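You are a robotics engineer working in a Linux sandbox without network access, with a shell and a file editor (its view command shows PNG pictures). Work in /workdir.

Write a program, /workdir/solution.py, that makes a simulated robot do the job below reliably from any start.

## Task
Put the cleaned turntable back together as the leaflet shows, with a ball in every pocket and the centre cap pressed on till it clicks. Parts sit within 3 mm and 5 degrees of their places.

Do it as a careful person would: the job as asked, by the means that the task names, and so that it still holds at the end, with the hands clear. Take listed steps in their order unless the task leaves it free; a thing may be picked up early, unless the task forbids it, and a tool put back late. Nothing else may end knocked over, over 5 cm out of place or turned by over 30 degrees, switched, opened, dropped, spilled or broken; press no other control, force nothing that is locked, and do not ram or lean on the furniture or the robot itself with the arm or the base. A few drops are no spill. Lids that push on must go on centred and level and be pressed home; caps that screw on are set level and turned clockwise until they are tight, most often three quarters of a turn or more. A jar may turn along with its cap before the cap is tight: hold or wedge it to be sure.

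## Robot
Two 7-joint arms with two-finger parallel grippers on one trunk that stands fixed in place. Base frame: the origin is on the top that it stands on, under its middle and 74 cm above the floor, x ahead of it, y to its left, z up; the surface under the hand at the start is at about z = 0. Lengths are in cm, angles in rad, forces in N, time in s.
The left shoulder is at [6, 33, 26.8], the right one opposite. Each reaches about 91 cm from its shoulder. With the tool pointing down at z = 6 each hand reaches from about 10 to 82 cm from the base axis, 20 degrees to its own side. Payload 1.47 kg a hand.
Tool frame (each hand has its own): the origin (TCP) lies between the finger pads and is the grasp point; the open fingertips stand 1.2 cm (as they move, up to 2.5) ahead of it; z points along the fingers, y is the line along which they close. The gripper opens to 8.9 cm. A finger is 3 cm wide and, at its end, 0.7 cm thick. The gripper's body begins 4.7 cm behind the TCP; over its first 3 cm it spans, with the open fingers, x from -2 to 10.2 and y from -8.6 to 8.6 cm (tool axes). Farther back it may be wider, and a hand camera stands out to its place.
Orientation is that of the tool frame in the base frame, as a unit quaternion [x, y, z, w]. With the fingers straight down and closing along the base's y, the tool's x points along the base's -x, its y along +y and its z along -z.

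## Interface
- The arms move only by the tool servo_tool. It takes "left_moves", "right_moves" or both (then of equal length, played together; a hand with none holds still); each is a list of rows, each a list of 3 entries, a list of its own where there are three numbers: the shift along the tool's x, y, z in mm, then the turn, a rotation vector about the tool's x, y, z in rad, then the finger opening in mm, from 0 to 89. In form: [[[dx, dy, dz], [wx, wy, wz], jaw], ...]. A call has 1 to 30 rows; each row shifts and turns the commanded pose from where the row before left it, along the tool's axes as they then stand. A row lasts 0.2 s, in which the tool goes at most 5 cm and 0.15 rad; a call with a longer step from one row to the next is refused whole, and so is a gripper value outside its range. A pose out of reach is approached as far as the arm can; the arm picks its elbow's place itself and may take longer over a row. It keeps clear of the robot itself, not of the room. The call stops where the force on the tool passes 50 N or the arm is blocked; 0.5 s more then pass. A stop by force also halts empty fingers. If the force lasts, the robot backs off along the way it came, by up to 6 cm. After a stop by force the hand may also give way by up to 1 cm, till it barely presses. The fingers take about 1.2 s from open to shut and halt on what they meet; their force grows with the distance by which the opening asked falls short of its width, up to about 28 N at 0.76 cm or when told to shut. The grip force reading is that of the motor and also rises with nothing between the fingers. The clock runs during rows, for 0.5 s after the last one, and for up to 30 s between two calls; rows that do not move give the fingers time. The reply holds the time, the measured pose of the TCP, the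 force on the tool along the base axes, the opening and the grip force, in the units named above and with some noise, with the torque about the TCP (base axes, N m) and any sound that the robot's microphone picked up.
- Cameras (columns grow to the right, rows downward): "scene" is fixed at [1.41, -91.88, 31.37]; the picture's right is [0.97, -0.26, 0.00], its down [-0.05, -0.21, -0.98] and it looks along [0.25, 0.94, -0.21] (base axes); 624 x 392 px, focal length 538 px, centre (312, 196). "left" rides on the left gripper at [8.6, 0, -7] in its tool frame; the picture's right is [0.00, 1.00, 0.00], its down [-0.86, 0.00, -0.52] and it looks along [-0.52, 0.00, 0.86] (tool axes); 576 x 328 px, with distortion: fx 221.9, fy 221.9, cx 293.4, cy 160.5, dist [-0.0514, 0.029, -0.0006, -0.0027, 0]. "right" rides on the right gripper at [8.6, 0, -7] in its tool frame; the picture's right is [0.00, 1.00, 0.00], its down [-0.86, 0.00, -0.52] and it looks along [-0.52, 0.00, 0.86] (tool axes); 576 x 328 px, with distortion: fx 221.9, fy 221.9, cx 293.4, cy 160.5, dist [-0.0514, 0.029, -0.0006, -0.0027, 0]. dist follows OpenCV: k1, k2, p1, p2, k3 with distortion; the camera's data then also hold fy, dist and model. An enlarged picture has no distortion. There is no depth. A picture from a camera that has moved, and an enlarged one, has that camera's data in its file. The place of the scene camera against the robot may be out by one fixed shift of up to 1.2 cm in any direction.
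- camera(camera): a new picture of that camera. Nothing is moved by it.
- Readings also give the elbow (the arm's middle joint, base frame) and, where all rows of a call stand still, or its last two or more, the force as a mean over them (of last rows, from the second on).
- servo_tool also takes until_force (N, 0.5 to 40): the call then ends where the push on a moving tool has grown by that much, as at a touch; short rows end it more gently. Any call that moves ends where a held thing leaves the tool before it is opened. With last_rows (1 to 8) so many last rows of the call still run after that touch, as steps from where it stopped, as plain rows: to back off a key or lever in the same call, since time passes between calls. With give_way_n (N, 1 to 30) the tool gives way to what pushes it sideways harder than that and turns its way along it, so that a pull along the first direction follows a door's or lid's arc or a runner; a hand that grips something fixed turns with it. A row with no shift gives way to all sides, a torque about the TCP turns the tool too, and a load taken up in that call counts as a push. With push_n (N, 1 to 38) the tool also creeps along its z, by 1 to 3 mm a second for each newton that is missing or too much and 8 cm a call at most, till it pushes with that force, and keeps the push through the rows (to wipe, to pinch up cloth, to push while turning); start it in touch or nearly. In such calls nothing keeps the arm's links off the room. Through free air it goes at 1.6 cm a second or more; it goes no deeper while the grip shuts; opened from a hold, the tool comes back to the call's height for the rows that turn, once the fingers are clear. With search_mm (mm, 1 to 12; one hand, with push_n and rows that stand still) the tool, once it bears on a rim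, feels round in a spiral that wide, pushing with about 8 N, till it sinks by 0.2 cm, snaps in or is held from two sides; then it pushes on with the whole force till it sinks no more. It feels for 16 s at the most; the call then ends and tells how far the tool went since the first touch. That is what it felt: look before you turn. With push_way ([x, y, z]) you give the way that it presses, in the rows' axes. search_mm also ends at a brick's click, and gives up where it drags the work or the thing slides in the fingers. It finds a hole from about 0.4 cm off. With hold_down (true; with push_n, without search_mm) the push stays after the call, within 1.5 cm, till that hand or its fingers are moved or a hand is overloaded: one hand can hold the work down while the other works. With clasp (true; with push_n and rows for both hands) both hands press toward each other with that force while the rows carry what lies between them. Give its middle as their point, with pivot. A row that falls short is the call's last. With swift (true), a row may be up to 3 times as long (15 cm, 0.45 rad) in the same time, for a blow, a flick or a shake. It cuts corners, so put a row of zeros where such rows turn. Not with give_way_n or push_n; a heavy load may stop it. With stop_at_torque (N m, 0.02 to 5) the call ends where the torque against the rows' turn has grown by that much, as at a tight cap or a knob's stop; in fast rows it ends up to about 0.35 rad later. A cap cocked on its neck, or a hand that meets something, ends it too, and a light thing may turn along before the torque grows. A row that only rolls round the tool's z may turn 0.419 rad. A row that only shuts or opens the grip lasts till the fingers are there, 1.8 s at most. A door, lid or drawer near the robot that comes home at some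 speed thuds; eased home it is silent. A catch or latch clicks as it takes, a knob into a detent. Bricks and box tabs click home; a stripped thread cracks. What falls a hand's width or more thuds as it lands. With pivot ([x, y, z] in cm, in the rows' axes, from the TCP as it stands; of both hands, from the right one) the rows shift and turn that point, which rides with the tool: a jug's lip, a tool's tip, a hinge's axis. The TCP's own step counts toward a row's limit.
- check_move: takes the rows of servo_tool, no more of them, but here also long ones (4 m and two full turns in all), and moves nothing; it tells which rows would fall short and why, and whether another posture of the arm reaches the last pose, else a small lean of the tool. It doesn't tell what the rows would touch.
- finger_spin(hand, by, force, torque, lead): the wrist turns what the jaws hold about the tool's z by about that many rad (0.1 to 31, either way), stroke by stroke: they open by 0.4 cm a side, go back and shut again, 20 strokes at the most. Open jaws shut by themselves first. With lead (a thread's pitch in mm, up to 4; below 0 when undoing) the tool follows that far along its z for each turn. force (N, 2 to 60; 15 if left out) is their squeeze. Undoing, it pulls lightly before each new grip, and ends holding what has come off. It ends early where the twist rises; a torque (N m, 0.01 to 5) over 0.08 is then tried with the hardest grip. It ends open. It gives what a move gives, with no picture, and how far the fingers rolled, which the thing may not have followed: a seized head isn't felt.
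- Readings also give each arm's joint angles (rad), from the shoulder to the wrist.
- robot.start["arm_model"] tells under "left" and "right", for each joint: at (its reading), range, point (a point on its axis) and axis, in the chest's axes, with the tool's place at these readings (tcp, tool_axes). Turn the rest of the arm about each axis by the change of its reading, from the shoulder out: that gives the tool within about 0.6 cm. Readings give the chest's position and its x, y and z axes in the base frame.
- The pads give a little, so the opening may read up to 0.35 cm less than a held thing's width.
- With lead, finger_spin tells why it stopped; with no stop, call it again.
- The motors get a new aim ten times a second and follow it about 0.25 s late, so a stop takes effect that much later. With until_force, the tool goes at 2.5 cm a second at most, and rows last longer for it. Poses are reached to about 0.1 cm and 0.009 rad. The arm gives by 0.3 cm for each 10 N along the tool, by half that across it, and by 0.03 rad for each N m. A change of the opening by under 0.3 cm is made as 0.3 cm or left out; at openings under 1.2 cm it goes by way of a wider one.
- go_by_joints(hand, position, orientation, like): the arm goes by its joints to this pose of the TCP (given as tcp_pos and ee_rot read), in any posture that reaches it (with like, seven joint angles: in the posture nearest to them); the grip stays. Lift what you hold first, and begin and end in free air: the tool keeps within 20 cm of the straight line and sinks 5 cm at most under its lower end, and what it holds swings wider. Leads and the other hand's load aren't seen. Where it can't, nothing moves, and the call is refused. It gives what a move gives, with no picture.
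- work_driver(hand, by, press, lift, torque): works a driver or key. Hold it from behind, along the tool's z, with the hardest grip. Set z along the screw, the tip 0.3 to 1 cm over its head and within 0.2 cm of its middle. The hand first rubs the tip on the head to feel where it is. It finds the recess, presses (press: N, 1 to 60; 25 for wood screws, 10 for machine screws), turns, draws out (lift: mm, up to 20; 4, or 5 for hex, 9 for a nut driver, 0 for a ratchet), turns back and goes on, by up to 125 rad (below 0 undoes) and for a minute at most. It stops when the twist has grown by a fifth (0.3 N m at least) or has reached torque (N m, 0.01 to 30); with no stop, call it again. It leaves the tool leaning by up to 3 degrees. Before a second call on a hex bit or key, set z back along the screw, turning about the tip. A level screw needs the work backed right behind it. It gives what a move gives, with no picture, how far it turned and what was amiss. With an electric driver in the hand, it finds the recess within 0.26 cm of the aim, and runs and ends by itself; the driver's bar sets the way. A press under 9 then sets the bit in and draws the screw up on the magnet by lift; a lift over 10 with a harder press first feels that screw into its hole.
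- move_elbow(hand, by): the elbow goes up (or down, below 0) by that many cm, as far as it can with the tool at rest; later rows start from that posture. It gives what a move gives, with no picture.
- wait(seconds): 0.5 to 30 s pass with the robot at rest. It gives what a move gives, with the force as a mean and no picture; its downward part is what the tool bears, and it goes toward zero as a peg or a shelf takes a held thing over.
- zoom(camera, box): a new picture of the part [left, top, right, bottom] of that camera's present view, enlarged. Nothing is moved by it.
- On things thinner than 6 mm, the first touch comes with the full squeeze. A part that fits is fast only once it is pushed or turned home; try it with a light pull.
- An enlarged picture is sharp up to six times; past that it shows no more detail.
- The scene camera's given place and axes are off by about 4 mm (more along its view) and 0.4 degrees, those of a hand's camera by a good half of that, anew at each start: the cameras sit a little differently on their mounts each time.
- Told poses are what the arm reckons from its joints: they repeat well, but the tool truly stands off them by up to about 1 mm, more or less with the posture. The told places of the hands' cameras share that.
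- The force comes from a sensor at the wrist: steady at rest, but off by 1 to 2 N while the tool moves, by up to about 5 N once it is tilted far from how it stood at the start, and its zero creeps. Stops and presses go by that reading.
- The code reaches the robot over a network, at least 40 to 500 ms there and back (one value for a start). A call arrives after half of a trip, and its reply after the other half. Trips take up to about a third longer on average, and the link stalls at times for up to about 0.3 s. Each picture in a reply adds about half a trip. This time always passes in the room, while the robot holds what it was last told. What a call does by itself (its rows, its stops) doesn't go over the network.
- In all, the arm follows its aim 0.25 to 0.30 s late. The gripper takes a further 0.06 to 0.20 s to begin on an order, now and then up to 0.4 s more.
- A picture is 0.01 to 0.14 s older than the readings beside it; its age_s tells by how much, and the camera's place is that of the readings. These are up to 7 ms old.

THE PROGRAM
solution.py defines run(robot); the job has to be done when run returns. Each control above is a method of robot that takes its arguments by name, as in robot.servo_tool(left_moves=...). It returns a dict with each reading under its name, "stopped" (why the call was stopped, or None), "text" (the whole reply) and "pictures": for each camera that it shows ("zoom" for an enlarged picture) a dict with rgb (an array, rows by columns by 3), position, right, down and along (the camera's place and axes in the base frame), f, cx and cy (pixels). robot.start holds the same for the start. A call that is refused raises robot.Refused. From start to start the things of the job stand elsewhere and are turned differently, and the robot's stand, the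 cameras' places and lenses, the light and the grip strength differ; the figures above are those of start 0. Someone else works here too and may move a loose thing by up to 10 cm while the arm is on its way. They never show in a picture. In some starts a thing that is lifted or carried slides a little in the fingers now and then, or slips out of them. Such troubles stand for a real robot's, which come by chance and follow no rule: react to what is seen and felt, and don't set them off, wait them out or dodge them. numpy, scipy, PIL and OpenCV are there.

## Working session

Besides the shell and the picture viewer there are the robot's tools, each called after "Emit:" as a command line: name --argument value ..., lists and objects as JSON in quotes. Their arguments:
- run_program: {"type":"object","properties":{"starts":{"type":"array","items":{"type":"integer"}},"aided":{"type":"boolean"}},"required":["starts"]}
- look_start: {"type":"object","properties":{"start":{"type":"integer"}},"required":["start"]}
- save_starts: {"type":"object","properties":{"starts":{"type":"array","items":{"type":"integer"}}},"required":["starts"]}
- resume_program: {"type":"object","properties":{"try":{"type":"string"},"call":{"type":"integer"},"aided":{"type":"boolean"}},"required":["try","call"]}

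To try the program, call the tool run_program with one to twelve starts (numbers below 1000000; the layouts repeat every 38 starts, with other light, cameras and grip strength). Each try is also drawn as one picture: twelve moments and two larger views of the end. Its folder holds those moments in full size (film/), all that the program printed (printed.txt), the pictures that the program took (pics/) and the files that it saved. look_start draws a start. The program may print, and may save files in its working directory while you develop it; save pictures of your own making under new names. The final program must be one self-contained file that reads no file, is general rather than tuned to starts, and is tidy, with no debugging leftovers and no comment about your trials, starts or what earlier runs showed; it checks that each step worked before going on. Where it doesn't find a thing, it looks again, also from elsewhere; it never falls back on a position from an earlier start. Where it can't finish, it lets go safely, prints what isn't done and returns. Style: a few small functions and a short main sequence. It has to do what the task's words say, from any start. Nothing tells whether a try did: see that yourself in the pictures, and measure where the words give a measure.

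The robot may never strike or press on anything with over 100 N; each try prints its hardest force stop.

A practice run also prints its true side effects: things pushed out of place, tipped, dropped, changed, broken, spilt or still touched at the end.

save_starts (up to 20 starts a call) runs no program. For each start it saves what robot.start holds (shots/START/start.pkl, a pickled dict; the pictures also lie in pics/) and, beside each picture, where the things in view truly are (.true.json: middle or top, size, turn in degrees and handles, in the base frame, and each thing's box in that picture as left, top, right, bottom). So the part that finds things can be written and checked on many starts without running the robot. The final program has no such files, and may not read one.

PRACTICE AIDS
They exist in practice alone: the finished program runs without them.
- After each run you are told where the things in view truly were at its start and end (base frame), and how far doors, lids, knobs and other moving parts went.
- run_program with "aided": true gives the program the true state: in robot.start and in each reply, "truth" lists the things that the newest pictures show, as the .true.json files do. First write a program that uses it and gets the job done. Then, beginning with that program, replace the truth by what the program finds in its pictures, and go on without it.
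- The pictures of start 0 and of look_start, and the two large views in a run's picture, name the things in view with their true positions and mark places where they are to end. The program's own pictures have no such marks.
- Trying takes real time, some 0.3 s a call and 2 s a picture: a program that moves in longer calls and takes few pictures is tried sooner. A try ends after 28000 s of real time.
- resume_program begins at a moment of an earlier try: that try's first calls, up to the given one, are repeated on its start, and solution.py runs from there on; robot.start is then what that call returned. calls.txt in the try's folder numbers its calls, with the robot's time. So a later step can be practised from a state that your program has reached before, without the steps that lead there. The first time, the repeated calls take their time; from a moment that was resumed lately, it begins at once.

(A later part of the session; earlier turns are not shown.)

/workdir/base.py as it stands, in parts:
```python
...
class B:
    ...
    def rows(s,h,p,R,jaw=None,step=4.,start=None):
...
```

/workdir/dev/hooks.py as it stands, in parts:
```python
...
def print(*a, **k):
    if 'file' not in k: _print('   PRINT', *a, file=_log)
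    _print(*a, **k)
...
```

View /workdir/a.png

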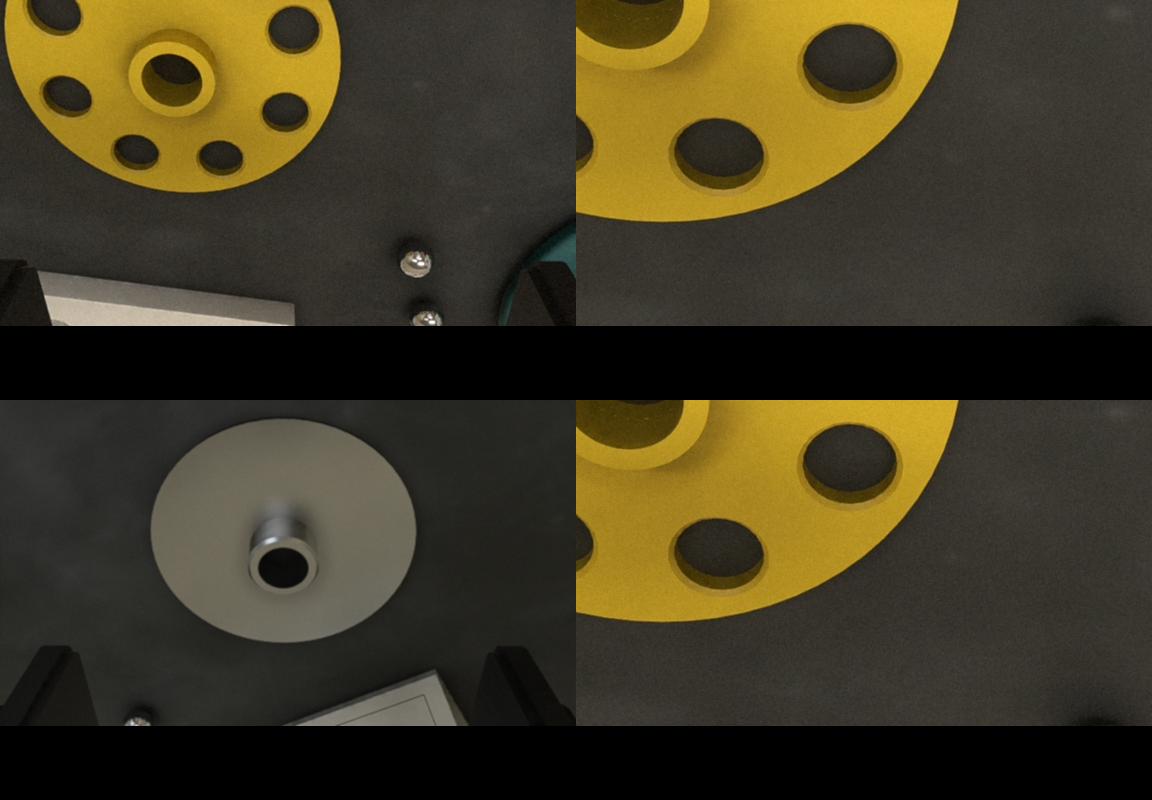

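```bash
cd /workdir && sed -n '/find_axis<_profile/,/P z9.58/p' runs/013_start2/log.txt | cut -c1-200; sed -n 45,56p runs/013_start2/calls.txt | cut -c1-200; grep -B3 -A3 "cage" runs/013_start5/log.txt | head -30 | cut -c1-200
```

```text
38 zoom right pic 10 look<locate<find_axis<_profile
   SEE foot [28.48 12.02  0.  ] off [-0.   -0.04] dr=0.014 q=1.00 s=0.62 TRUE d=[ 0.12 -0.02] z=0.0 tilt=0 z0 0.0
39 zoom right pic 11 look<measure_load<measure_load<_profile
   SEE cage [26.57  8.6  12.61] off [-0.1   0.04] dr=0.068 q=0.86 s=0.30 TRUE d=[0.13 0.1 ] z=12.6 tilt=0 z0 12.61
40 t=69.7 r [28.45, 11.62, 15.26] F [0.0, -0.7, -0.7] w 2.73 g 28.0 follow<_profile  
41 t=71.2 r [28.34, 11.56, 13.36] F [0.2, -0.7, -0.5] w 2.73 g 28.2 follow<_profile  
42 camera right pic 12 look<_profile
   YAWS [('bush', -133.0, 0, 6.0, [28.6, 12.0]), ('cage', -160.0, 0, 10.0, [28.6, 12.1]), ('race', -95.0, 0, 0.0, [37.0, 27.8]), ('foot', -90.0, 0, 0.0, [28.6, 12.0])]
43 t=72.4 r [28.34, 11.6, 13.18] F [0.2, -0.5, -0.2] w 2.73 g 27.7 _profile  
      P z9.90(-0.06,-0.06) F(0.2,-0.1,0.3) M(-0.01,-0.03,0.01)
44 t=73.3 r [28.35, 11.61, 12.9] F [0.1, -0.5, -0.1] w 2.73 g 27.7 _profile  
      P z9.62(-0.04,-0.06) F(0.1,-0.2,0.4) M(-0.04,-0.02,0.01)
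45 t=74.3 r [28.36, 11.6, 12.86] F [-0.4, -1.5, 2.6] w 2.73 g 28.1 _profile  
      P z9.58(-0.05,-0.04) F(-1.0,-0.2,3.1) M(-0.07,-0.04,0.00)
45 74.3 s servo_tool
46 75.2 s servo_tool
47 76.1 s servo_tool
48 77.1 s servo_tool
49 78.0 s servo_tool
50 78.9 s servo_tool
51 79.9 s servo_tool
52 80.8 s servo_tool
53 81.7 s servo_tool
54 82.7 s servo_tool
55 83.6 s servo_tool
56 84.5 s servo_tool
29 t=49.1 r [33.57, 6.92, 12.11] F [0.0, -0.1, -0.2] w 2.75 g 0.1 follow<shift<release<put_on  
31 t=53.2 r [24.63, -26.67, 9.3] F [0.2, -0.1, -0.1] w 4.08 g 0.0 follow<hover_over<pick<_profile  
32 zoom right pic 9 look<locate<look_closely<pick<_profile
   SEE cage [ 25.02 -26.62   0.  ] off [-0.08 -0.12] dr=0.051 q=1.00 s=0.67 TRUE d=[0.08 0.12] z=0.0 tilt=0 z0 0.0
33 t=54.3 r [24.59, -26.71, 5.03] F [0.1, -0.1, -0.2] w 4.08 g 0.0 follow<pick<_profile  
34 t=55.9 r [24.59, -26.68, 3.23] F [0.0, 0.0, -0.1] w 4.08 g 0.0 feel<pick<_profile  
35 t=57.4 r [24.59, -26.68, 3.23] F [0.0, 0.0, -0.2] w 0.0 g 18.4 set_jaw<pick<_profile  
--
    ~~~~~~~~~~^^^^^
  File "solution.py", line 622, in check_hold
    raise Trouble(f"the {arm.part.name} is not in the fingers")
<run_path>.Trouble: the cage is not in the fingers

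   PRINT rofile(bench, CAGE, 6.0)
    ~~~~~~~~^^^^^^^^^^^^^^^^^^
--
    ~~~~~~~~~~^^^^^
  File "solution.py", line 622, in check_hold
    raise Trouble(f"the {arm.part.name} is not in the fingers")
<run_path>.Trouble: the cage is not in the fingers

END 57.4 calls 35 pics 9
```

```bash
cd /workdir && cat > solution.py <<'EOF'
import numpy as np
from scipy.spatial.transform import Rotation
def run(robot):
    log = open('log.txt', 'w', buffering=1)
    r = robot.start
    R = Rotation.from_quat(r['right_ee_rot']).as_matrix()
    cmd = np.array(r['right_tcp_pos'])
    def go(p, n=1, **k):
        nonlocal cmd
        d = R.T @ (np.array(p) - cmd) * 10 / n
        r = robot.servo_tool(right_moves=[[d.tolist(), [0, 0, 0], 0]] * n, **k)
        cmd = np.array(p, float)
        if r['stopped']: cmd = np.array(r['right_tcp_pos'])
        return r
    def truth():
        T = {t['name']: t for t in robot.camera(camera='right')['truth']}
        return [(T[n]['centre'][:2], T[n]['foot_top_z'][0], T[n]['yaw'], T[n]['tilt']) for n in ('brass bush', 'ball cage') if n in T]
    for dx, dy in [(0, -.1), (0, -.2), (.1, -.1), (-.1, -.1), (0, 0), (.2, -.1), (-.2, -.1), (0, .1), (0, -.3), (.1, -.2), (.1, 0), (-.1, 0), (-.1, -.2)]:
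        p = np.array([28.35 + dx, 11.6 + dy, 13.4])
        go(p + [0, 0, .6]); r0 = go(p)
        r = go(p - [0, 0, 1.4], n=24, until_force=1.5)
        t1 = truth()
        go([cmd[0], cmd[1], 13.7], n=3)
        t2 = truth()
        print((dx, dy), r0['right_tcp_pos'][:2], '->', r['right_tcp_pos'], r['right_wrist_force'], bool(r['stopped']), t1, 'up', t2[0], file=log)
EOF
```

```text
(no output)
```

Emit:
resume_program --try "013_start2" --call 42 --aided true

```text
start 2: the program ran to its end; ended at 152 s after 78 calls; force stops 0; side effects: tt cage is still touched; picture: runs/014_start2/film.png
truly, at the start (base frame, cm): brass bush middle [40.1, 19.2, 1.9], turned -141.0 degrees; ball cage middle [19.6, -20.7, 0.7], turned 179.0 degrees; steel ball middle [52.8, -26.1, 0.8], turned -116.0 degrees; steel ball middle [41.5, 1.1, 0.8], turned -93.0 degrees; steel ball middle [59.3, -16.5, 0.8], turned 28.0 degrees; steel ball middle [41.5, -26.8, 0.8], turned 66.0 degrees; steel ball middle [10.8, 6.6, 0.8], turned -133.0 degrees; steel ball middle [38.8, 6.6, 0.8], turned 22.0 degrees; steel ball middle [45.8, -15.8, 0.8], turned 6.0 degrees; steel ball middle [58.3, -20.4, 0.8], turned 160.0 degrees; top race middle [37.0, 27.8, 0.9], turned -95.0 degrees; turntable platter middle [32.6, 49.4, 1.5], turned 16.0 degrees; centre cap middle [27.6, -9.4, 0.6], turned 85.0 degrees; turntable foot middle [28.6, 12.0, 5.3], turned -90.0 degrees; leaflet middle [57.4, 12.2, 13.3], turned -88.0 degrees; ball holder middle [37.1, -13.5, 0.7], turned -90.0 degrees
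truly, at the end (base frame, cm): brass bush middle [28.6, 12.0, 8.7], turned -133.0 degrees; ball cage middle [28.5, 12.0, 11.1], turned -160.0 degrees; steel ball middle [52.8, -26.1, 0.8], turned -116.0 degrees; steel ball middle [41.5, 1.1, 0.8], turned -93.0 degrees; steel ball middle [59.3, -16.5, 0.8], turned 28.0 degrees; steel ball middle [41.5, -26.8, 0.8], turned 66.0 degrees; steel ball middle [10.8, 6.6, 0.8], turned -133.0 degrees; steel ball middle [38.8, 6.6, 0.8], turned 22.0 degrees; steel ball middle [45.8, -15.8, 0.8], turned 6.0 degrees; steel ball middle [58.3, -20.4, 0.8], turned 160.0 degrees; top race middle [37.0, 27.8, 0.9], turned -95.0 degrees; turntable platter middle [32.6, 49.4, 1.5], turned 16.0 degrees; centre cap middle [27.6, -9.4, 0.6], turned 85.0 degrees; turntable foot middle [28.6, 12.0, 5.3], turned -90.0 degrees; leaflet middle [57.4, 12.2, 13.3], turned -88.0 degrees; ball holder middle [37.1, -13.5, 0.7], turned -90.0 degrees
```

```bash
cd /workdir && cat runs/014_start2/log.txt
```

```text
(0, -0.1) [28.46, 11.46] -> [28.43, 11.45, 12.86] [0.2, -0.6, 0.6] True [([28.6, 12.0], 6.0, -133.0, 0), ([28.7, 12.0], 9.5, -160.0, 0)] up ([28.6, 12.0], 6.8, -133.0, 0)
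(0, -0.2) [28.36, 11.42] -> [28.37, 11.44, 12.85] [0.2, -0.4, 0.3] True [([28.6, 12.0], 6.0, -133.0, 0), ([28.6, 11.9], 9.5, -160.0, 0)] up ([28.6, 12.0], 6.8, -133.0, 0)
(0.1, -0.1) [28.34, 11.42] -> [28.37, 11.47, 12.85] [0.3, -0.4, 0.2] True [([28.6, 12.0], 6.0, -133.0, 0), ([28.6, 12.0], 9.5, -160.0, 0)] up ([28.6, 12.0], 6.8, -133.0, 0)
(-0.1, -0.1) [28.33, 11.4] -> [28.32, 11.46, 12.87] [1.6, -0.4, 0.4] True [([28.6, 12.0], 6.0, -133.0, 0), ([28.6, 12.0], 9.5, -160.0, 0)] up ([28.6, 12.0], 6.7, -133.0, 0)
(0, 0) [28.33, 11.49] -> [28.33, 11.46, 12.88] [1.2, -1.1, 0.3] True [([28.6, 12.1], 6.0, -133.0, 0), ([28.6, 12.0], 9.5, -160.0, 0)] up ([28.6, 12.1], 6.8, -133.0, 0)
(0.2, -0.1) [28.41, 11.49] -> [28.4, 11.49, 13.44] [0.1, -2.0, -0.7] True [([28.6, 12.1], 6.6, -133.0, 0), ([28.6, 12.0], 10.1, -160.0, 0)] up ([28.6, 12.0], 6.6, -133.0, 0)
(-0.2, -0.1) [28.33, 11.51] -> [28.32, 11.49, 12.85] [2.0, -3.0, 0.9] True [([28.6, 12.0], 6.0, -133.0, 0), ([28.6, 12.0], 9.5, -160.0, 0)] up ([28.6, 12.0], 6.8, -132.0, 0)
(0, 0.1) [28.24, 11.6] -> [28.22, 11.6, 13.24] [1.5, -3.3, 0.5] True [([28.6, 12.0], 6.4, -133.0, 0), ([28.5, 12.1], 9.9, -160.0, 1)] up ([28.6, 12.1], 6.7, -133.0, 0)
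(0, -0.3) [28.32, 11.48] -> [28.32, 11.49, 13.01] [-0.1, 1.0, -1.1] True [([28.6, 12.0], 6.2, -133.0, 0), ([28.6, 12.0], 9.7, -160.0, 0)] up ([28.6, 12.0], 6.9, -133.0, 0)
(0.1, -0.2) [28.33, 11.46] -> [28.35, 11.44, 13.51] [-0.6, 2.5, -1.8] True [([28.6, 12.0], 6.6, -133.0, 0), ([28.6, 12.0], 10.2, -160.0, 0)] up ([28.6, 12.0], 6.9, -133.0, 0)
(0.1, 0) [28.43, 11.48] -> [28.39, 11.47, 12.87] [-2.3, -1.6, 0.9] True [([28.6, 12.0], 6.0, -133.0, 0), ([28.6, 12.0], 9.5, -160.0, 0)] up ([28.6, 12.0], 6.8, -132.0, 0)
(-0.1, 0) [28.41, 11.53] -> [28.4, 11.53, 13.24] [-0.6, -0.6, -1.0] True [([28.6, 12.0], 6.4, -133.0, 0), ([28.6, 12.0], 9.9, -160.0, 0)] up ([28.6, 12.0], 6.8, -133.0, 0)
(-0.1, -0.2) [28.31, 11.46] -> [28.31, 11.44, 12.86] [0.4, -0.5, 0.2] True [([28.6, 12.0], 6.0, -133.0, 0), ([28.6, 12.0], 9.6, -160.0, 0)] up ([28.6, 12.0], 6.8, -133.0, 0)
```

```bash
cd /workdir && cat > dev/y.py <<'EOF'
import numpy as np
from scipy.spatial.transform import Rotation
class X:
    def __init__(s, robot):
        s.robot = robot; s.log = open('log.txt', 'w', buffering=1); s.sync(robot.start)
    def sync(s, r):
        s.R = Rotation.from_quat(r['right_ee_rot']).as_matrix(); s.cmd = np.array(r['right_tcp_pos'])
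    def say(s, *a): print(*a, file=s.log)
    def call(s, rows, tag='', **k):
        r = s.robot.servo_tool(right_moves=rows, **k)
        s.say(tag, r['time_s'], r['right_tcp_pos'], r['right_wrist_force'], r['right_moment'], (r['stopped'] or '')[:150], {a: b for a, b in r.items() if not a.startswith(('left', 'right', 'chest', 'stopped')) and a not in ('text', 'time_s', 'pictures', 'truth')} or '')
        return r
    def go(s, p, n=1, **k):
        d = s.R.T @ (np.array(p) - s.cmd) * 10 / n
        r = s.call([[d.tolist(), [0, 0, 0], 0]] * n, **k); s.cmd = np.array(p, float)
        if r['stopped']: s.cmd = np.array(r['right_tcp_pos'])
        return r
    def truth(s):
        T = {t['name']: t for t in s.robot.camera(camera='right')['truth']}
        s.say('   T', [(n[-4:], T[n]['centre'], T[n]['yaw'], T[n]['tilt']) for n in ('brass bush', 'ball cage', 'turntable foot') if n in T])
EOF
cat dev/y.py > solution.py; cat >> solution.py <<'EOF'
def run(robot):
    x = X(robot)
    x.sync(x.call([[[0, 0, 0], [0, 0, .105], 0]] * 3))
    x.go([28.38, 11.48, 13.3]); x.truth()
    x.go([28.38, 11.48, 11.3], n=20, until_force=2); x.truth()
    for f in (5, 10, 15, 20):
        r = x.call([[[0, 0, 0], [0, 0, 0], 0]] * 15, f'push{f}', push_n=f, give_way_n=1); x.truth()
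        if r['right_tcp_pos'][2] < 9.5: break
EOF
```

```text
(no output)
```

Emit:
resume_program --try "013_start2" --call 42 --aided true

```text
start 2: the program ran to its end; ended at 92 s after 13 calls; force stops 0; side effects: tt cage is still touched; picture: runs/015_start2/film.png
truly, at the start (base frame, cm): brass bush middle [40.1, 19.2, 1.9], turned -141.0 degrees; ball cage middle [19.6, -20.7, 0.7], turned 179.0 degrees; steel ball middle [52.8, -26.1, 0.8], turned -116.0 degrees; steel ball middle [41.5, 1.1, 0.8], turned -93.0 degrees; steel ball middle [59.3, -16.5, 0.8], turned 28.0 degrees; steel ball middle [41.5, -26.8, 0.8], turned 66.0 degrees; steel ball middle [10.8, 6.6, 0.8], turned -133.0 degrees; steel ball middle [38.8, 6.6, 0.8], turned 22.0 degrees; steel ball middle [45.8, -15.8, 0.8], turned 6.0 degrees; steel ball middle [58.3, -20.4, 0.8], turned 160.0 degrees; top race middle [37.0, 27.8, 0.9], turned -95.0 degrees; turntable platter middle [32.6, 49.4, 1.5], turned 16.0 degrees; centre cap middle [27.6, -9.4, 0.6], turned 85.0 degrees; turntable foot middle [28.6, 12.0, 5.3], turned -90.0 degrees; leaflet middle [57.4, 12.2, 13.3], turned -88.0 degrees; ball holder middle [37.1, -13.5, 0.7], turned -90.0 degrees
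truly, at the end (base frame, cm): brass bush middle [28.6, 12.0, 7.9], turned -133.0 degrees; ball cage middle [28.8, 11.8, 10.6], turned -178.0 degrees; steel ball middle [52.8, -26.1, 0.8], turned -116.0 degrees; steel ball middle [41.5, 1.1, 0.8], turned -93.0 degrees; steel ball middle [41.5, -26.8, 0.8], turned 66.0 degrees; steel ball middle [10.8, 6.6, 0.8], turned -133.0 degrees; steel ball middle [38.8, 6.6, 0.8], turned 22.0 degrees; steel ball middle [45.8, -15.8, 0.8], turned 6.0 degrees; steel ball middle [58.3, -20.4, 0.8], turned 160.0 degrees; top race middle [37.0, 27.8, 0.9], turned -95.0 degrees; turntable platter middle [32.6, 49.4, 1.5], turned 16.0 degrees; centre cap middle [27.6, -9.4, 0.6], turned 85.0 degrees; turntable foot middle [28.6, 12.0, 5.3], turned -90.0 degrees; leaflet middle [57.4, 12.2, 13.3], turned -88.0 degrees; ball holder middle [37.1, -13.5, 0.7], turned -90.0 degrees; heart topper middle [31.8, 78.3, 5.4], turned -90.0 degrees
```

```bash
cd /workdir && cat runs/015_start2/log.txt
```

```text
 72.8 [28.36, 11.62, 13.34] [0.1, -0.7, -0.1] [0.11, 0.01, -0.01]  
 73.7 [28.37, 11.51, 13.32] [0.0, -0.3, -0.2] [0.04, 0.0, -0.01]  
   T [('bush', [28.6, 12.0, 7.9], -133.0, 0), ('cage', [28.9, 11.8, 10.8], -177.0, 4), ('foot', [28.6, 12.0, 5.3], -90.0, 0)]
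 75.6 [28.4, 11.51, 13.16] [-0.3, -0.5, 0.3] [0.1, 0.03, -0.02] stopped in row 5 (right hand): the force on the tool changed by as much as was asked; the commanded pose now lies on the row's line, as far along as t 
   T [('bush', [28.6, 12.0, 7.9], -133.0, 0), ('cage', [28.9, 11.8, 10.6], -177.0, 4), ('foot', [28.6, 12.0, 5.3], -90.0, 0)]
push5 79.6 [28.39, 11.46, 13.14] [0.3, 0.2, 4.5] [0.16, 0.06, -0.02]  
   T [('bush', [28.6, 12.0, 7.9], -133.0, 0), ('cage', [28.9, 11.8, 10.6], -177.0, 3), ('foot', [28.6, 12.0, 5.3], -90.0, 0)]
push10 83.6 [28.32, 11.44, 13.16] [0.3, 0.3, 9.7] [0.24, 0.07, -0.03]  
   T [('bush', [28.6, 12.0, 7.9], -133.0, 1), ('cage', [28.8, 11.8, 10.6], -177.0, 3), ('foot', [28.6, 12.0, 5.3], -90.0, 0)]
push15 87.5 [28.3, 11.39, 13.12] [2.5, 0.7, 13.6] [0.22, 0.09, -0.03]  
   T [('bush', [28.6, 12.0, 7.9], -133.0, 1), ('cage', [28.8, 11.8, 10.6], -177.0, 2), ('foot', [28.6, 12.0, 5.3], -90.0, 0)]
push20 91.5 [28.29, 11.34, 13.07] [1.6, 1.7, 18.6] [0.34, 0.02, -0.02]  
   T [('bush', [28.6, 12.0, 7.9], -133.0, 1), ('cage', [28.8, 11.8, 10.6], -178.0, 1), ('foot', [28.6, 12.0, 5.3], -90.0, 0)]
```

```bash
cd /workdir && cat >> dev/y.py <<'EOF'
    def twist(s, a, c, n=3, **k):
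        Z = Rotation.from_rotvec([0, 0, a / n]).as_matrix(); rows = []
        for i in range(n):
            c3 = np.array([*c, 0]); p = c3 + Z @ (s.cmd - c3)
            rows.append([(s.R.T @ (p - s.cmd) * 10).tolist(), (s.R.T @ [0, 0, a / n]).tolist(), 0]); s.cmd, s.R = p, Z @ s.R
        return s.call(rows, 'twist', **k)
EOF
cat dev/y.py > solution.py; cat >> solution.py <<'EOF'
def run(robot):
    x = X(robot)
    x.cmd += [0, 0, 0]; x.say(x.R)
    x.twist(-.314, [28.42, 12.05]); x.go(x.cmd + [0, -.06, 0]); x.truth()
    x.go(x.cmd - [0, 0, 2], n=20, until_force=2); x.truth()
    for f in (5, 10, 15, 20):
        r = x.call([[[0, 0, 0], [0, 0, 0], 0]] * 15, f'push{f}', push_n=f, give_way_n=1, push_way=(x.R.T @ [0, 0, -1]).tolist()); x.truth()
        if r['right_tcp_pos'][2] < 9.5: break
EOF
```

```text
(no output)
```

Emit:
resume_program --try "013_start2" --call 42 --aided true

```text
start 2: the program ran to its end; ended at 93 s after 13 calls; force stops 0; side effects: tt cage is still touched; picture: runs/016_start2/film.png
truly, at the start (base frame, cm): brass bush middle [40.1, 19.2, 1.9], turned -141.0 degrees; ball cage middle [19.6, -20.7, 0.7], turned 179.0 degrees; steel ball middle [52.8, -26.1, 0.8], turned -116.0 degrees; steel ball middle [41.5, 1.1, 0.8], turned -93.0 degrees; steel ball middle [59.3, -16.5, 0.8], turned 28.0 degrees; steel ball middle [41.5, -26.8, 0.8], turned 66.0 degrees; steel ball middle [10.8, 6.6, 0.8], turned -133.0 degrees; steel ball middle [38.8, 6.6, 0.8], turned 22.0 degrees; steel ball middle [45.8, -15.8, 0.8], turned 6.0 degrees; steel ball middle [58.3, -20.4, 0.8], turned 160.0 degrees; top race middle [37.0, 27.8, 0.9], turned -95.0 degrees; turntable platter middle [32.6, 49.4, 1.5], turned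 16.0 degrees; centre cap middle [27.6, -9.4, 0.6], turned 85.0 degrees; turntable foot middle [28.6, 12.0, 5.3], turned -90.0 degrees; leaflet middle [57.4, 12.2, 13.3], turned -88.0 degrees; ball holder middle [37.1, -13.5, 0.7], turned -90.0 degrees
truly, at the end (base frame, cm): brass bush middle [28.6, 12.0, 7.9], turned -133.0 degrees; ball cage middle [28.7, 12.0, 9.8], turned -178.0 degrees; steel ball middle [52.8, -26.1, 0.8], turned -116.0 degrees; steel ball middle [41.5, 1.1, 0.8], turned -93.0 degrees; steel ball middle [59.3, -16.5, 0.8], turned 28.0 degrees; steel ball middle [41.5, -26.8, 0.8], turned 66.0 degrees; steel ball middle [10.8, 6.6, 0.8], turned -133.0 degrees; steel ball middle [38.8, 6.6, 0.8], turned 22.0 degrees; steel ball middle [45.8, -15.8, 0.8], turned 6.0 degrees; steel ball middle [58.3, -20.4, 0.8], turned 160.0 degrees; top race middle [37.0, 27.8, 0.9], turned -95.0 degrees; turntable platter middle [32.6, 49.4, 1.5], turned 16.0 degrees; centre cap middle [27.6, -9.4, 0.6], turned 85.0 degrees; turntable foot middle [28.6, 12.0, 5.3], turned -90.0 degrees; leaflet middle [57.4, 12.2, 13.3], turned -88.0 degrees; ball holder middle [37.1, -13.5, 0.7], turned -90.0 degrees
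```

```bash
cd /workdir && cat runs/016_start2/log.txt
```

```text
[[ 0.44185828  0.89261001 -0.08949099]
 [ 0.87401843 -0.45082579 -0.18123988]
 [-0.20212138  0.00186556 -0.9793587 ]]
twist 72.8 [28.28, 11.67, 13.39] [0.4, -0.7, -0.2] [0.11, 0.06, -0.04]  
 73.8 [28.3, 11.63, 13.39] [0.2, -0.4, -0.2] [0.06, 0.04, -0.02]  
   T [('bush', [28.6, 12.0, 7.9], -133.0, 0), ('cage', [28.7, 12.0, 10.8], -177.0, 0), ('foot', [28.6, 12.0, 5.3], -90.0, 0)]
 77.1 [28.27, 11.56, 12.44] [0.2, -0.7, 0.7] [0.12, 0.04, -0.02] stopped in row 12 (right hand): the force on the tool changed by as much as was asked; the commanded pose now lies on the row's line, as far along as  
   T [('bush', [28.6, 12.0, 7.9], -133.0, 0), ('cage', [28.7, 12.0, 9.9], -177.0, 0), ('foot', [28.6, 12.0, 5.3], -90.0, 0)]
push5 81.1 [28.27, 11.56, 12.44] [0.2, -1.8, 5.6] [0.07, 0.04, -0.02]  
   T [('bush', [28.6, 12.0, 7.9], -133.0, 0), ('cage', [28.7, 12.0, 9.9], -178.0, 0), ('foot', [28.6, 12.0, 5.3], -90.0, 0)]
push10 85.1 [28.27, 11.54, 12.43] [0.3, -0.5, 8.5] [0.14, 0.03, -0.02]  
   T [('bush', [28.6, 12.0, 7.9], -133.0, 0), ('cage', [28.7, 12.0, 9.9], -177.0, 0), ('foot', [28.6, 12.0, 5.3], -90.0, 0)]
push15 89.0 [28.25, 11.52, 12.42] [0.9, 0.8, 12.8] [0.19, 0.0, -0.02]  
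   T [('bush', [28.6, 12.0, 7.9], -133.0, 0), ('cage', [28.7, 12.0, 9.9], -177.0, 1), ('foot', [28.6, 12.0, 5.3], -90.0, 0)]
push20 93.0 [28.27, 11.59, 12.34] [0.4, -1.2, 19.8] [0.21, -0.02, -0.01]  
   T [('bush', [28.6, 12.0, 7.9], -133.0, 0), ('cage', [28.7, 12.0, 9.8], -178.0, 1), ('foot', [28.6, 12.0, 5.3], -90.0, 0)]
```

```bash
cd /workdir && cat >> dev/y.py <<'EOF'
    def to(s, p, R, jaw, n=4, **k):
        w = Rotation.from_matrix(s.R.T @ R).as_rotvec() / n; d = (np.array(p) - s.cmd) / n; rows = []
        for i in range(n):
            rows.append([(s.R.T @ d * 10).tolist(), w.tolist(), jaw]); s.R = s.R @ Rotation.from_rotvec(w).as_matrix()
        s.cmd = np.array(p, float); return s.call(rows, 'to', **k)
    def level(s):
        yaw = np.arctan2(s.R[1, 0], s.R[0, 0]); return Rotation.from_euler('z', yaw).as_matrix() @ np.diag([1., -1, -1])
EOF
cat dev/y.py > solution.py; cat >> solution.py <<'EOF'
def run(robot):
    x = X(robot)
    x.go([28.38, 11.48, 13.3])
    x.go(x.cmd - [0, 0, 2], n=20, until_force=2)
    x.call([[[0, 0, 0], [0, 0, 0], 38]])
    x.to([28.5, 12.0, 14], x.level(), 38); x.truth()
    x.call([[[0, 0, 0], [0, 0, 1e-4], 34]])
    for f in (10, 20, 30, 38, 38):
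        r = x.call([[[0, 0, 0], [0, 0, 0], 34]] * 20, f'push{f}', push_n=f, give_way_n=2); x.truth()
        if r['right_tcp_pos'][2] < 9.2: break
EOF
```

```text
(no output)
```

Emit:
resume_program --try "013_start2" --call 42 --aided true

```text
start 2: the program ran to its end; ended at 102 s after 14 calls; force stops 0; side effects: tt cage is still touched; picture: runs/017_start2/film.png
truly, at the start (base frame, cm): brass bush middle [40.1, 19.2, 1.9], turned -141.0 degrees; ball cage middle [19.6, -20.7, 0.7], turned 179.0 degrees; steel ball middle [52.8, -26.1, 0.8], turned -116.0 degrees; steel ball middle [41.5, 1.1, 0.8], turned -93.0 degrees; steel ball middle [59.3, -16.5, 0.8], turned 28.0 degrees; steel ball middle [41.5, -26.8, 0.8], turned 66.0 degrees; steel ball middle [10.8, 6.6, 0.8], turned -133.0 degrees; steel ball middle [38.8, 6.6, 0.8], turned 22.0 degrees; steel ball middle [45.8, -15.8, 0.8], turned 6.0 degrees; steel ball middle [58.3, -20.4, 0.8], turned 160.0 degrees; top race middle [37.0, 27.8, 0.9], turned -95.0 degrees; turntable platter middle [32.6, 49.4, 1.5], turned 16.0 degrees; centre cap middle [27.6, -9.4, 0.6], turned 85.0 degrees; turntable foot middle [28.6, 12.0, 5.3], turned -90.0 degrees; leaflet middle [57.4, 12.2, 13.3], turned -88.0 degrees; ball holder middle [37.1, -13.5, 0.7], turned -90.0 degrees
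truly, at the end (base frame, cm): brass bush middle [28.6, 12.0, 7.9], turned -133.0 degrees; ball cage middle [28.7, 12.1, 6.7], turned -159.0 degrees; steel ball middle [52.8, -26.1, 0.8], turned -116.0 degrees; steel ball middle [41.5, 1.1, 0.8], turned -93.0 degrees; steel ball middle [41.5, -26.8, 0.8], turned 66.0 degrees; steel ball middle [10.8, 6.6, 0.8], turned -133.0 degrees; steel ball middle [38.8, 6.6, 0.8], turned 22.0 degrees; steel ball middle [45.8, -15.8, 0.8], turned 6.0 degrees; steel ball middle [58.3, -20.4, 0.8], turned 160.0 degrees; top race middle [37.0, 27.8, 0.9], turned -95.0 degrees; turntable platter middle [32.6, 49.4, 1.5], turned 16.0 degrees; centre cap middle [27.6, -9.4, 0.6], turned 85.0 degrees; turntable foot middle [28.6, 12.0, 5.3], turned -90.0 degrees; leaflet middle [57.4, 12.2, 13.3], turned -88.0 degrees; ball holder middle [37.1, -13.5, 0.7], turned -90.0 degrees; heart topper middle [31.8, 78.3, 5.4], turned -90.0 degrees
```

```bash
cd /workdir && cut -c1-200 runs/017_start2/log.txt
```

```text
 72.4 [28.43, 11.42, 13.3] [-0.1, -0.6, -0.3] [0.08, 0.0, -0.01]  
 77.3 [28.46, 11.52, 11.5] [-0.1, -0.2, 0.4] [0.09, -0.01, 0.0] stopped in row 20 (right hand): the force on the tool changed by as much as was asked; the commanded pose now lies on the row's line, as
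 78.6 [28.46, 11.52, 11.5] [0.0, -0.5, 0.1] [0.07, 0.0, -0.01]  
to 80.1 [28.4, 11.86, 13.95] [-0.1, -0.4, 0.2] [0.06, -0.02, -0.01]  
   T [('bush', [28.6, 12.0, 7.9], -133.0, 0), ('cage', [28.7, 12.0, 8.9], -160.0, 0), ('foot', [28.6, 12.0, 5.3], -90.0, 0)]
 81.5 [28.53, 11.96, 13.96] [-0.1, -0.4, 0.2] [0.05, -0.01, 0.0]  
push10 86.3 [28.56, 11.97, 11.17] [-0.6, -1.7, 11.4] [-0.04, -0.06, 0.0]  
   T [('bush', [28.6, 12.0, 7.9], -133.0, 0), ('cage', [28.7, 12.0, 8.9], -160.0, 0), ('foot', [28.6, 12.0, 5.3], -90.0, 0)]
push20 91.9 [28.58, 12.02, 10.85] [0.5, 0.5, 18.2] [0.09, -0.05, 0.09]  
   T [('bush', [28.6, 12.0, 7.9], -133.0, 0), ('cage', [28.7, 12.0, 8.9], -159.0, 1), ('foot', [28.6, 12.0, 5.3], -90.0, 0)]
push30 96.9 [28.64, 12.01, 10.38] [0.3, -0.4, 28.2] [0.09, 0.02, 0.0]  
   T [('bush', [28.6, 12.0, 7.9], -133.0, 0), ('cage', [28.7, 12.1, 8.2], -160.0, 1), ('foot', [28.6, 12.0, 5.3], -90.0, 0)]
push38 101.9 [28.74, 12.05, 8.96] [0.6, -1.7, 38.6] [0.11, 0.06, 0.08]  
   T [('bush', [28.6, 12.0, 7.9], -133.0, 0), ('cage', [28.7, 12.1, 6.7], -159.0, 0), ('foot', [28.6, 12.0, 5.3], -90.0, 0)]
```

```bash
cd /workdir && sed -n 42,50p runs/017_start2/calls.txt; cat dev/y.py > solution.py; cat >> solution.py <<'EOF'
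def run(robot):
    x = X(robot)
    def rock(amp, n, loops):
        t = np.linspace(0, 2 * np.pi * loops, n + 1); env = np.minimum(1, np.minimum(t, t[-1] - t) / 2)
        a = np.column_stack([np.cos(t), np.sin(t), 0 * t]) * amp * env[:, None]
        return [[[0, 0, 0], w.tolist(), 34] for w in np.diff(a, axis=0)]
    x.call([[[0, 0, 0], [0, 0, 0], 34]] * 15, 'push8', push_n=8)
    for f, amp in ((8, .03), (15, .03), (15, .06), (25, .03), (38, .03)):
        r = x.call(rock(amp, 24, 3), f'rock {f} {amp}', push_n=f, pivot=[0, 0, 2.4]); x.truth()
        if r['right_tcp_pos'][2] < 9.2: break
EOF
```

```text
42 71.4 s camera
43 72.4 s servo_tool
44 77.3 s servo_tool
45 78.6 s servo_tool
46 80.1 s servo_tool
47 80.3 s camera
48 81.5 s servo_tool
49 86.3 s servo_tool
50 86.4 s camera
```

Emit:
resume_program --try "017_start2" --call 48 --aided true

```text
start 2: the program ran to its end; ended at 116 s after 11 calls; force stops 0; side effects: tt cage is still touched; picture: runs/018_start2/film.png
truly, at the start (base frame, cm): brass bush middle [40.1, 19.2, 1.9], turned -141.0 degrees; ball cage middle [19.6, -20.7, 0.7], turned 179.0 degrees; steel ball middle [52.8, -26.1, 0.8], turned -116.0 degrees; steel ball middle [41.5, 1.1, 0.8], turned -93.0 degrees; steel ball middle [59.3, -16.5, 0.8], turned 28.0 degrees; steel ball middle [41.5, -26.8, 0.8], turned 66.0 degrees; steel ball middle [10.8, 6.6, 0.8], turned -133.0 degrees; steel ball middle [38.8, 6.6, 0.8], turned 22.0 degrees; steel ball middle [45.8, -15.8, 0.8], turned 6.0 degrees; steel ball middle [58.3, -20.4, 0.8], turned 160.0 degrees; top race middle [37.0, 27.8, 0.9], turned -95.0 degrees; turntable platter middle [32.6, 49.4, 1.5], turned 16.0 degrees; centre cap middle [27.6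, -9.4, 0.6], turned 85.0 degrees; turntable foot middle [28.6, 12.0, 5.3], turned -90.0 degrees; leaflet middle [57.4, 12.2, 13.3], turned -88.0 degrees; ball holder middle [37.1, -13.5, 0.7], turned -90.0 degrees
truly, at the end (base frame, cm): brass bush middle [28.6, 12.1, 7.9], turned -134.0 degrees; ball cage middle [28.6, 12.1, 6.7], turned -162.0 degrees; steel ball middle [52.8, -26.1, 0.8], turned -116.0 degrees; steel ball middle [41.5, 1.1, 0.8], turned -93.0 degrees; steel ball middle [59.3, -16.5, 0.8], turned 28.0 degrees; steel ball middle [41.5, -26.8, 0.8], turned 66.0 degrees; steel ball middle [10.8, 6.6, 0.8], turned -133.0 degrees; steel ball middle [38.8, 6.6, 0.8], turned 22.0 degrees; steel ball middle [45.8, -15.8, 0.8], turned 6.0 degrees; steel ball middle [58.3, -20.4, 0.8], turned 160.0 degrees; top race middle [37.0, 27.8, 0.9], turned -95.0 degrees; turntable platter middle [32.6, 49.4, 1.5], turned 16.0 degrees; turntable foot middle [28.6, 12.0, 5.3], turned -90.0 degrees; leaflet middle [57.4, 12.2, 13.3], turned -88.0 degrees; ball holder middle [37.1, -13.5, 0.7], turned -90.0 degrees; heart topper middle [31.8, 78.3, 5.4], turned -90.0 degrees
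```

```bash
cd /workdir && cut -c1-200 runs/018_start2/log.txt
```

```text
push8 85.2 [28.49, 11.98, 11.18] [-1.9, -3.6, 7.8] [-0.05, 0.01, -0.01]  
rock 8 0.03 90.8 [28.54, 12.06, 11.16] [0.3, -1.5, 7.6] [-0.03, -0.03, 0.0]  
   T [('bush', [28.6, 12.0, 7.9], -133.0, 0), ('cage', [28.7, 12.0, 8.9], -160.0, 0), ('foot', [28.6, 12.0, 5.3], -90.0, 0)]
rock 15 0.03 97.4 [28.65, 12.16, 10.97] [-0.7, -2.8, 15.7] [-0.14, 0.01, 0.05]  
   T [('bush', [28.6, 12.1, 7.9], -134.0, 0), ('cage', [28.6, 12.1, 8.7], -160.0, 0), ('foot', [28.6, 12.0, 5.3], -90.0, 0)]
rock 15 0.06 103.2 [28.68, 12.15, 10.53] [-0.6, -2.8, 14.2] [-0.11, 0.07, -0.02]  
   T [('bush', [28.6, 12.0, 7.9], -135.0, 0), ('cage', [28.6, 12.1, 8.3], -162.0, 1), ('foot', [28.6, 12.0, 5.3], -90.0, 0)]
rock 25 0.03 109.0 [28.72, 12.15, 10.18] [-3.3, -7.2, 25.3] [-0.2, 0.18, 0.01]  
   T [('bush', [28.6, 12.1, 7.9], -134.0, 0), ('cage', [28.6, 12.1, 7.9], -162.0, 0), ('foot', [28.6, 12.0, 5.3], -90.0, 0)]
rock 38 0.03 115.5 [28.76, 12.27, 8.76] [-4.2, -9.5, 34.4] [-0.41, 0.23, 0.01]  
   T [('bush', [28.6, 12.1, 7.9], -134.0, 0), ('cage', [28.6, 12.1, 6.7], -162.0, 0), ('foot', [28.6, 12.0, 5.3], -90.0, 0)]
```

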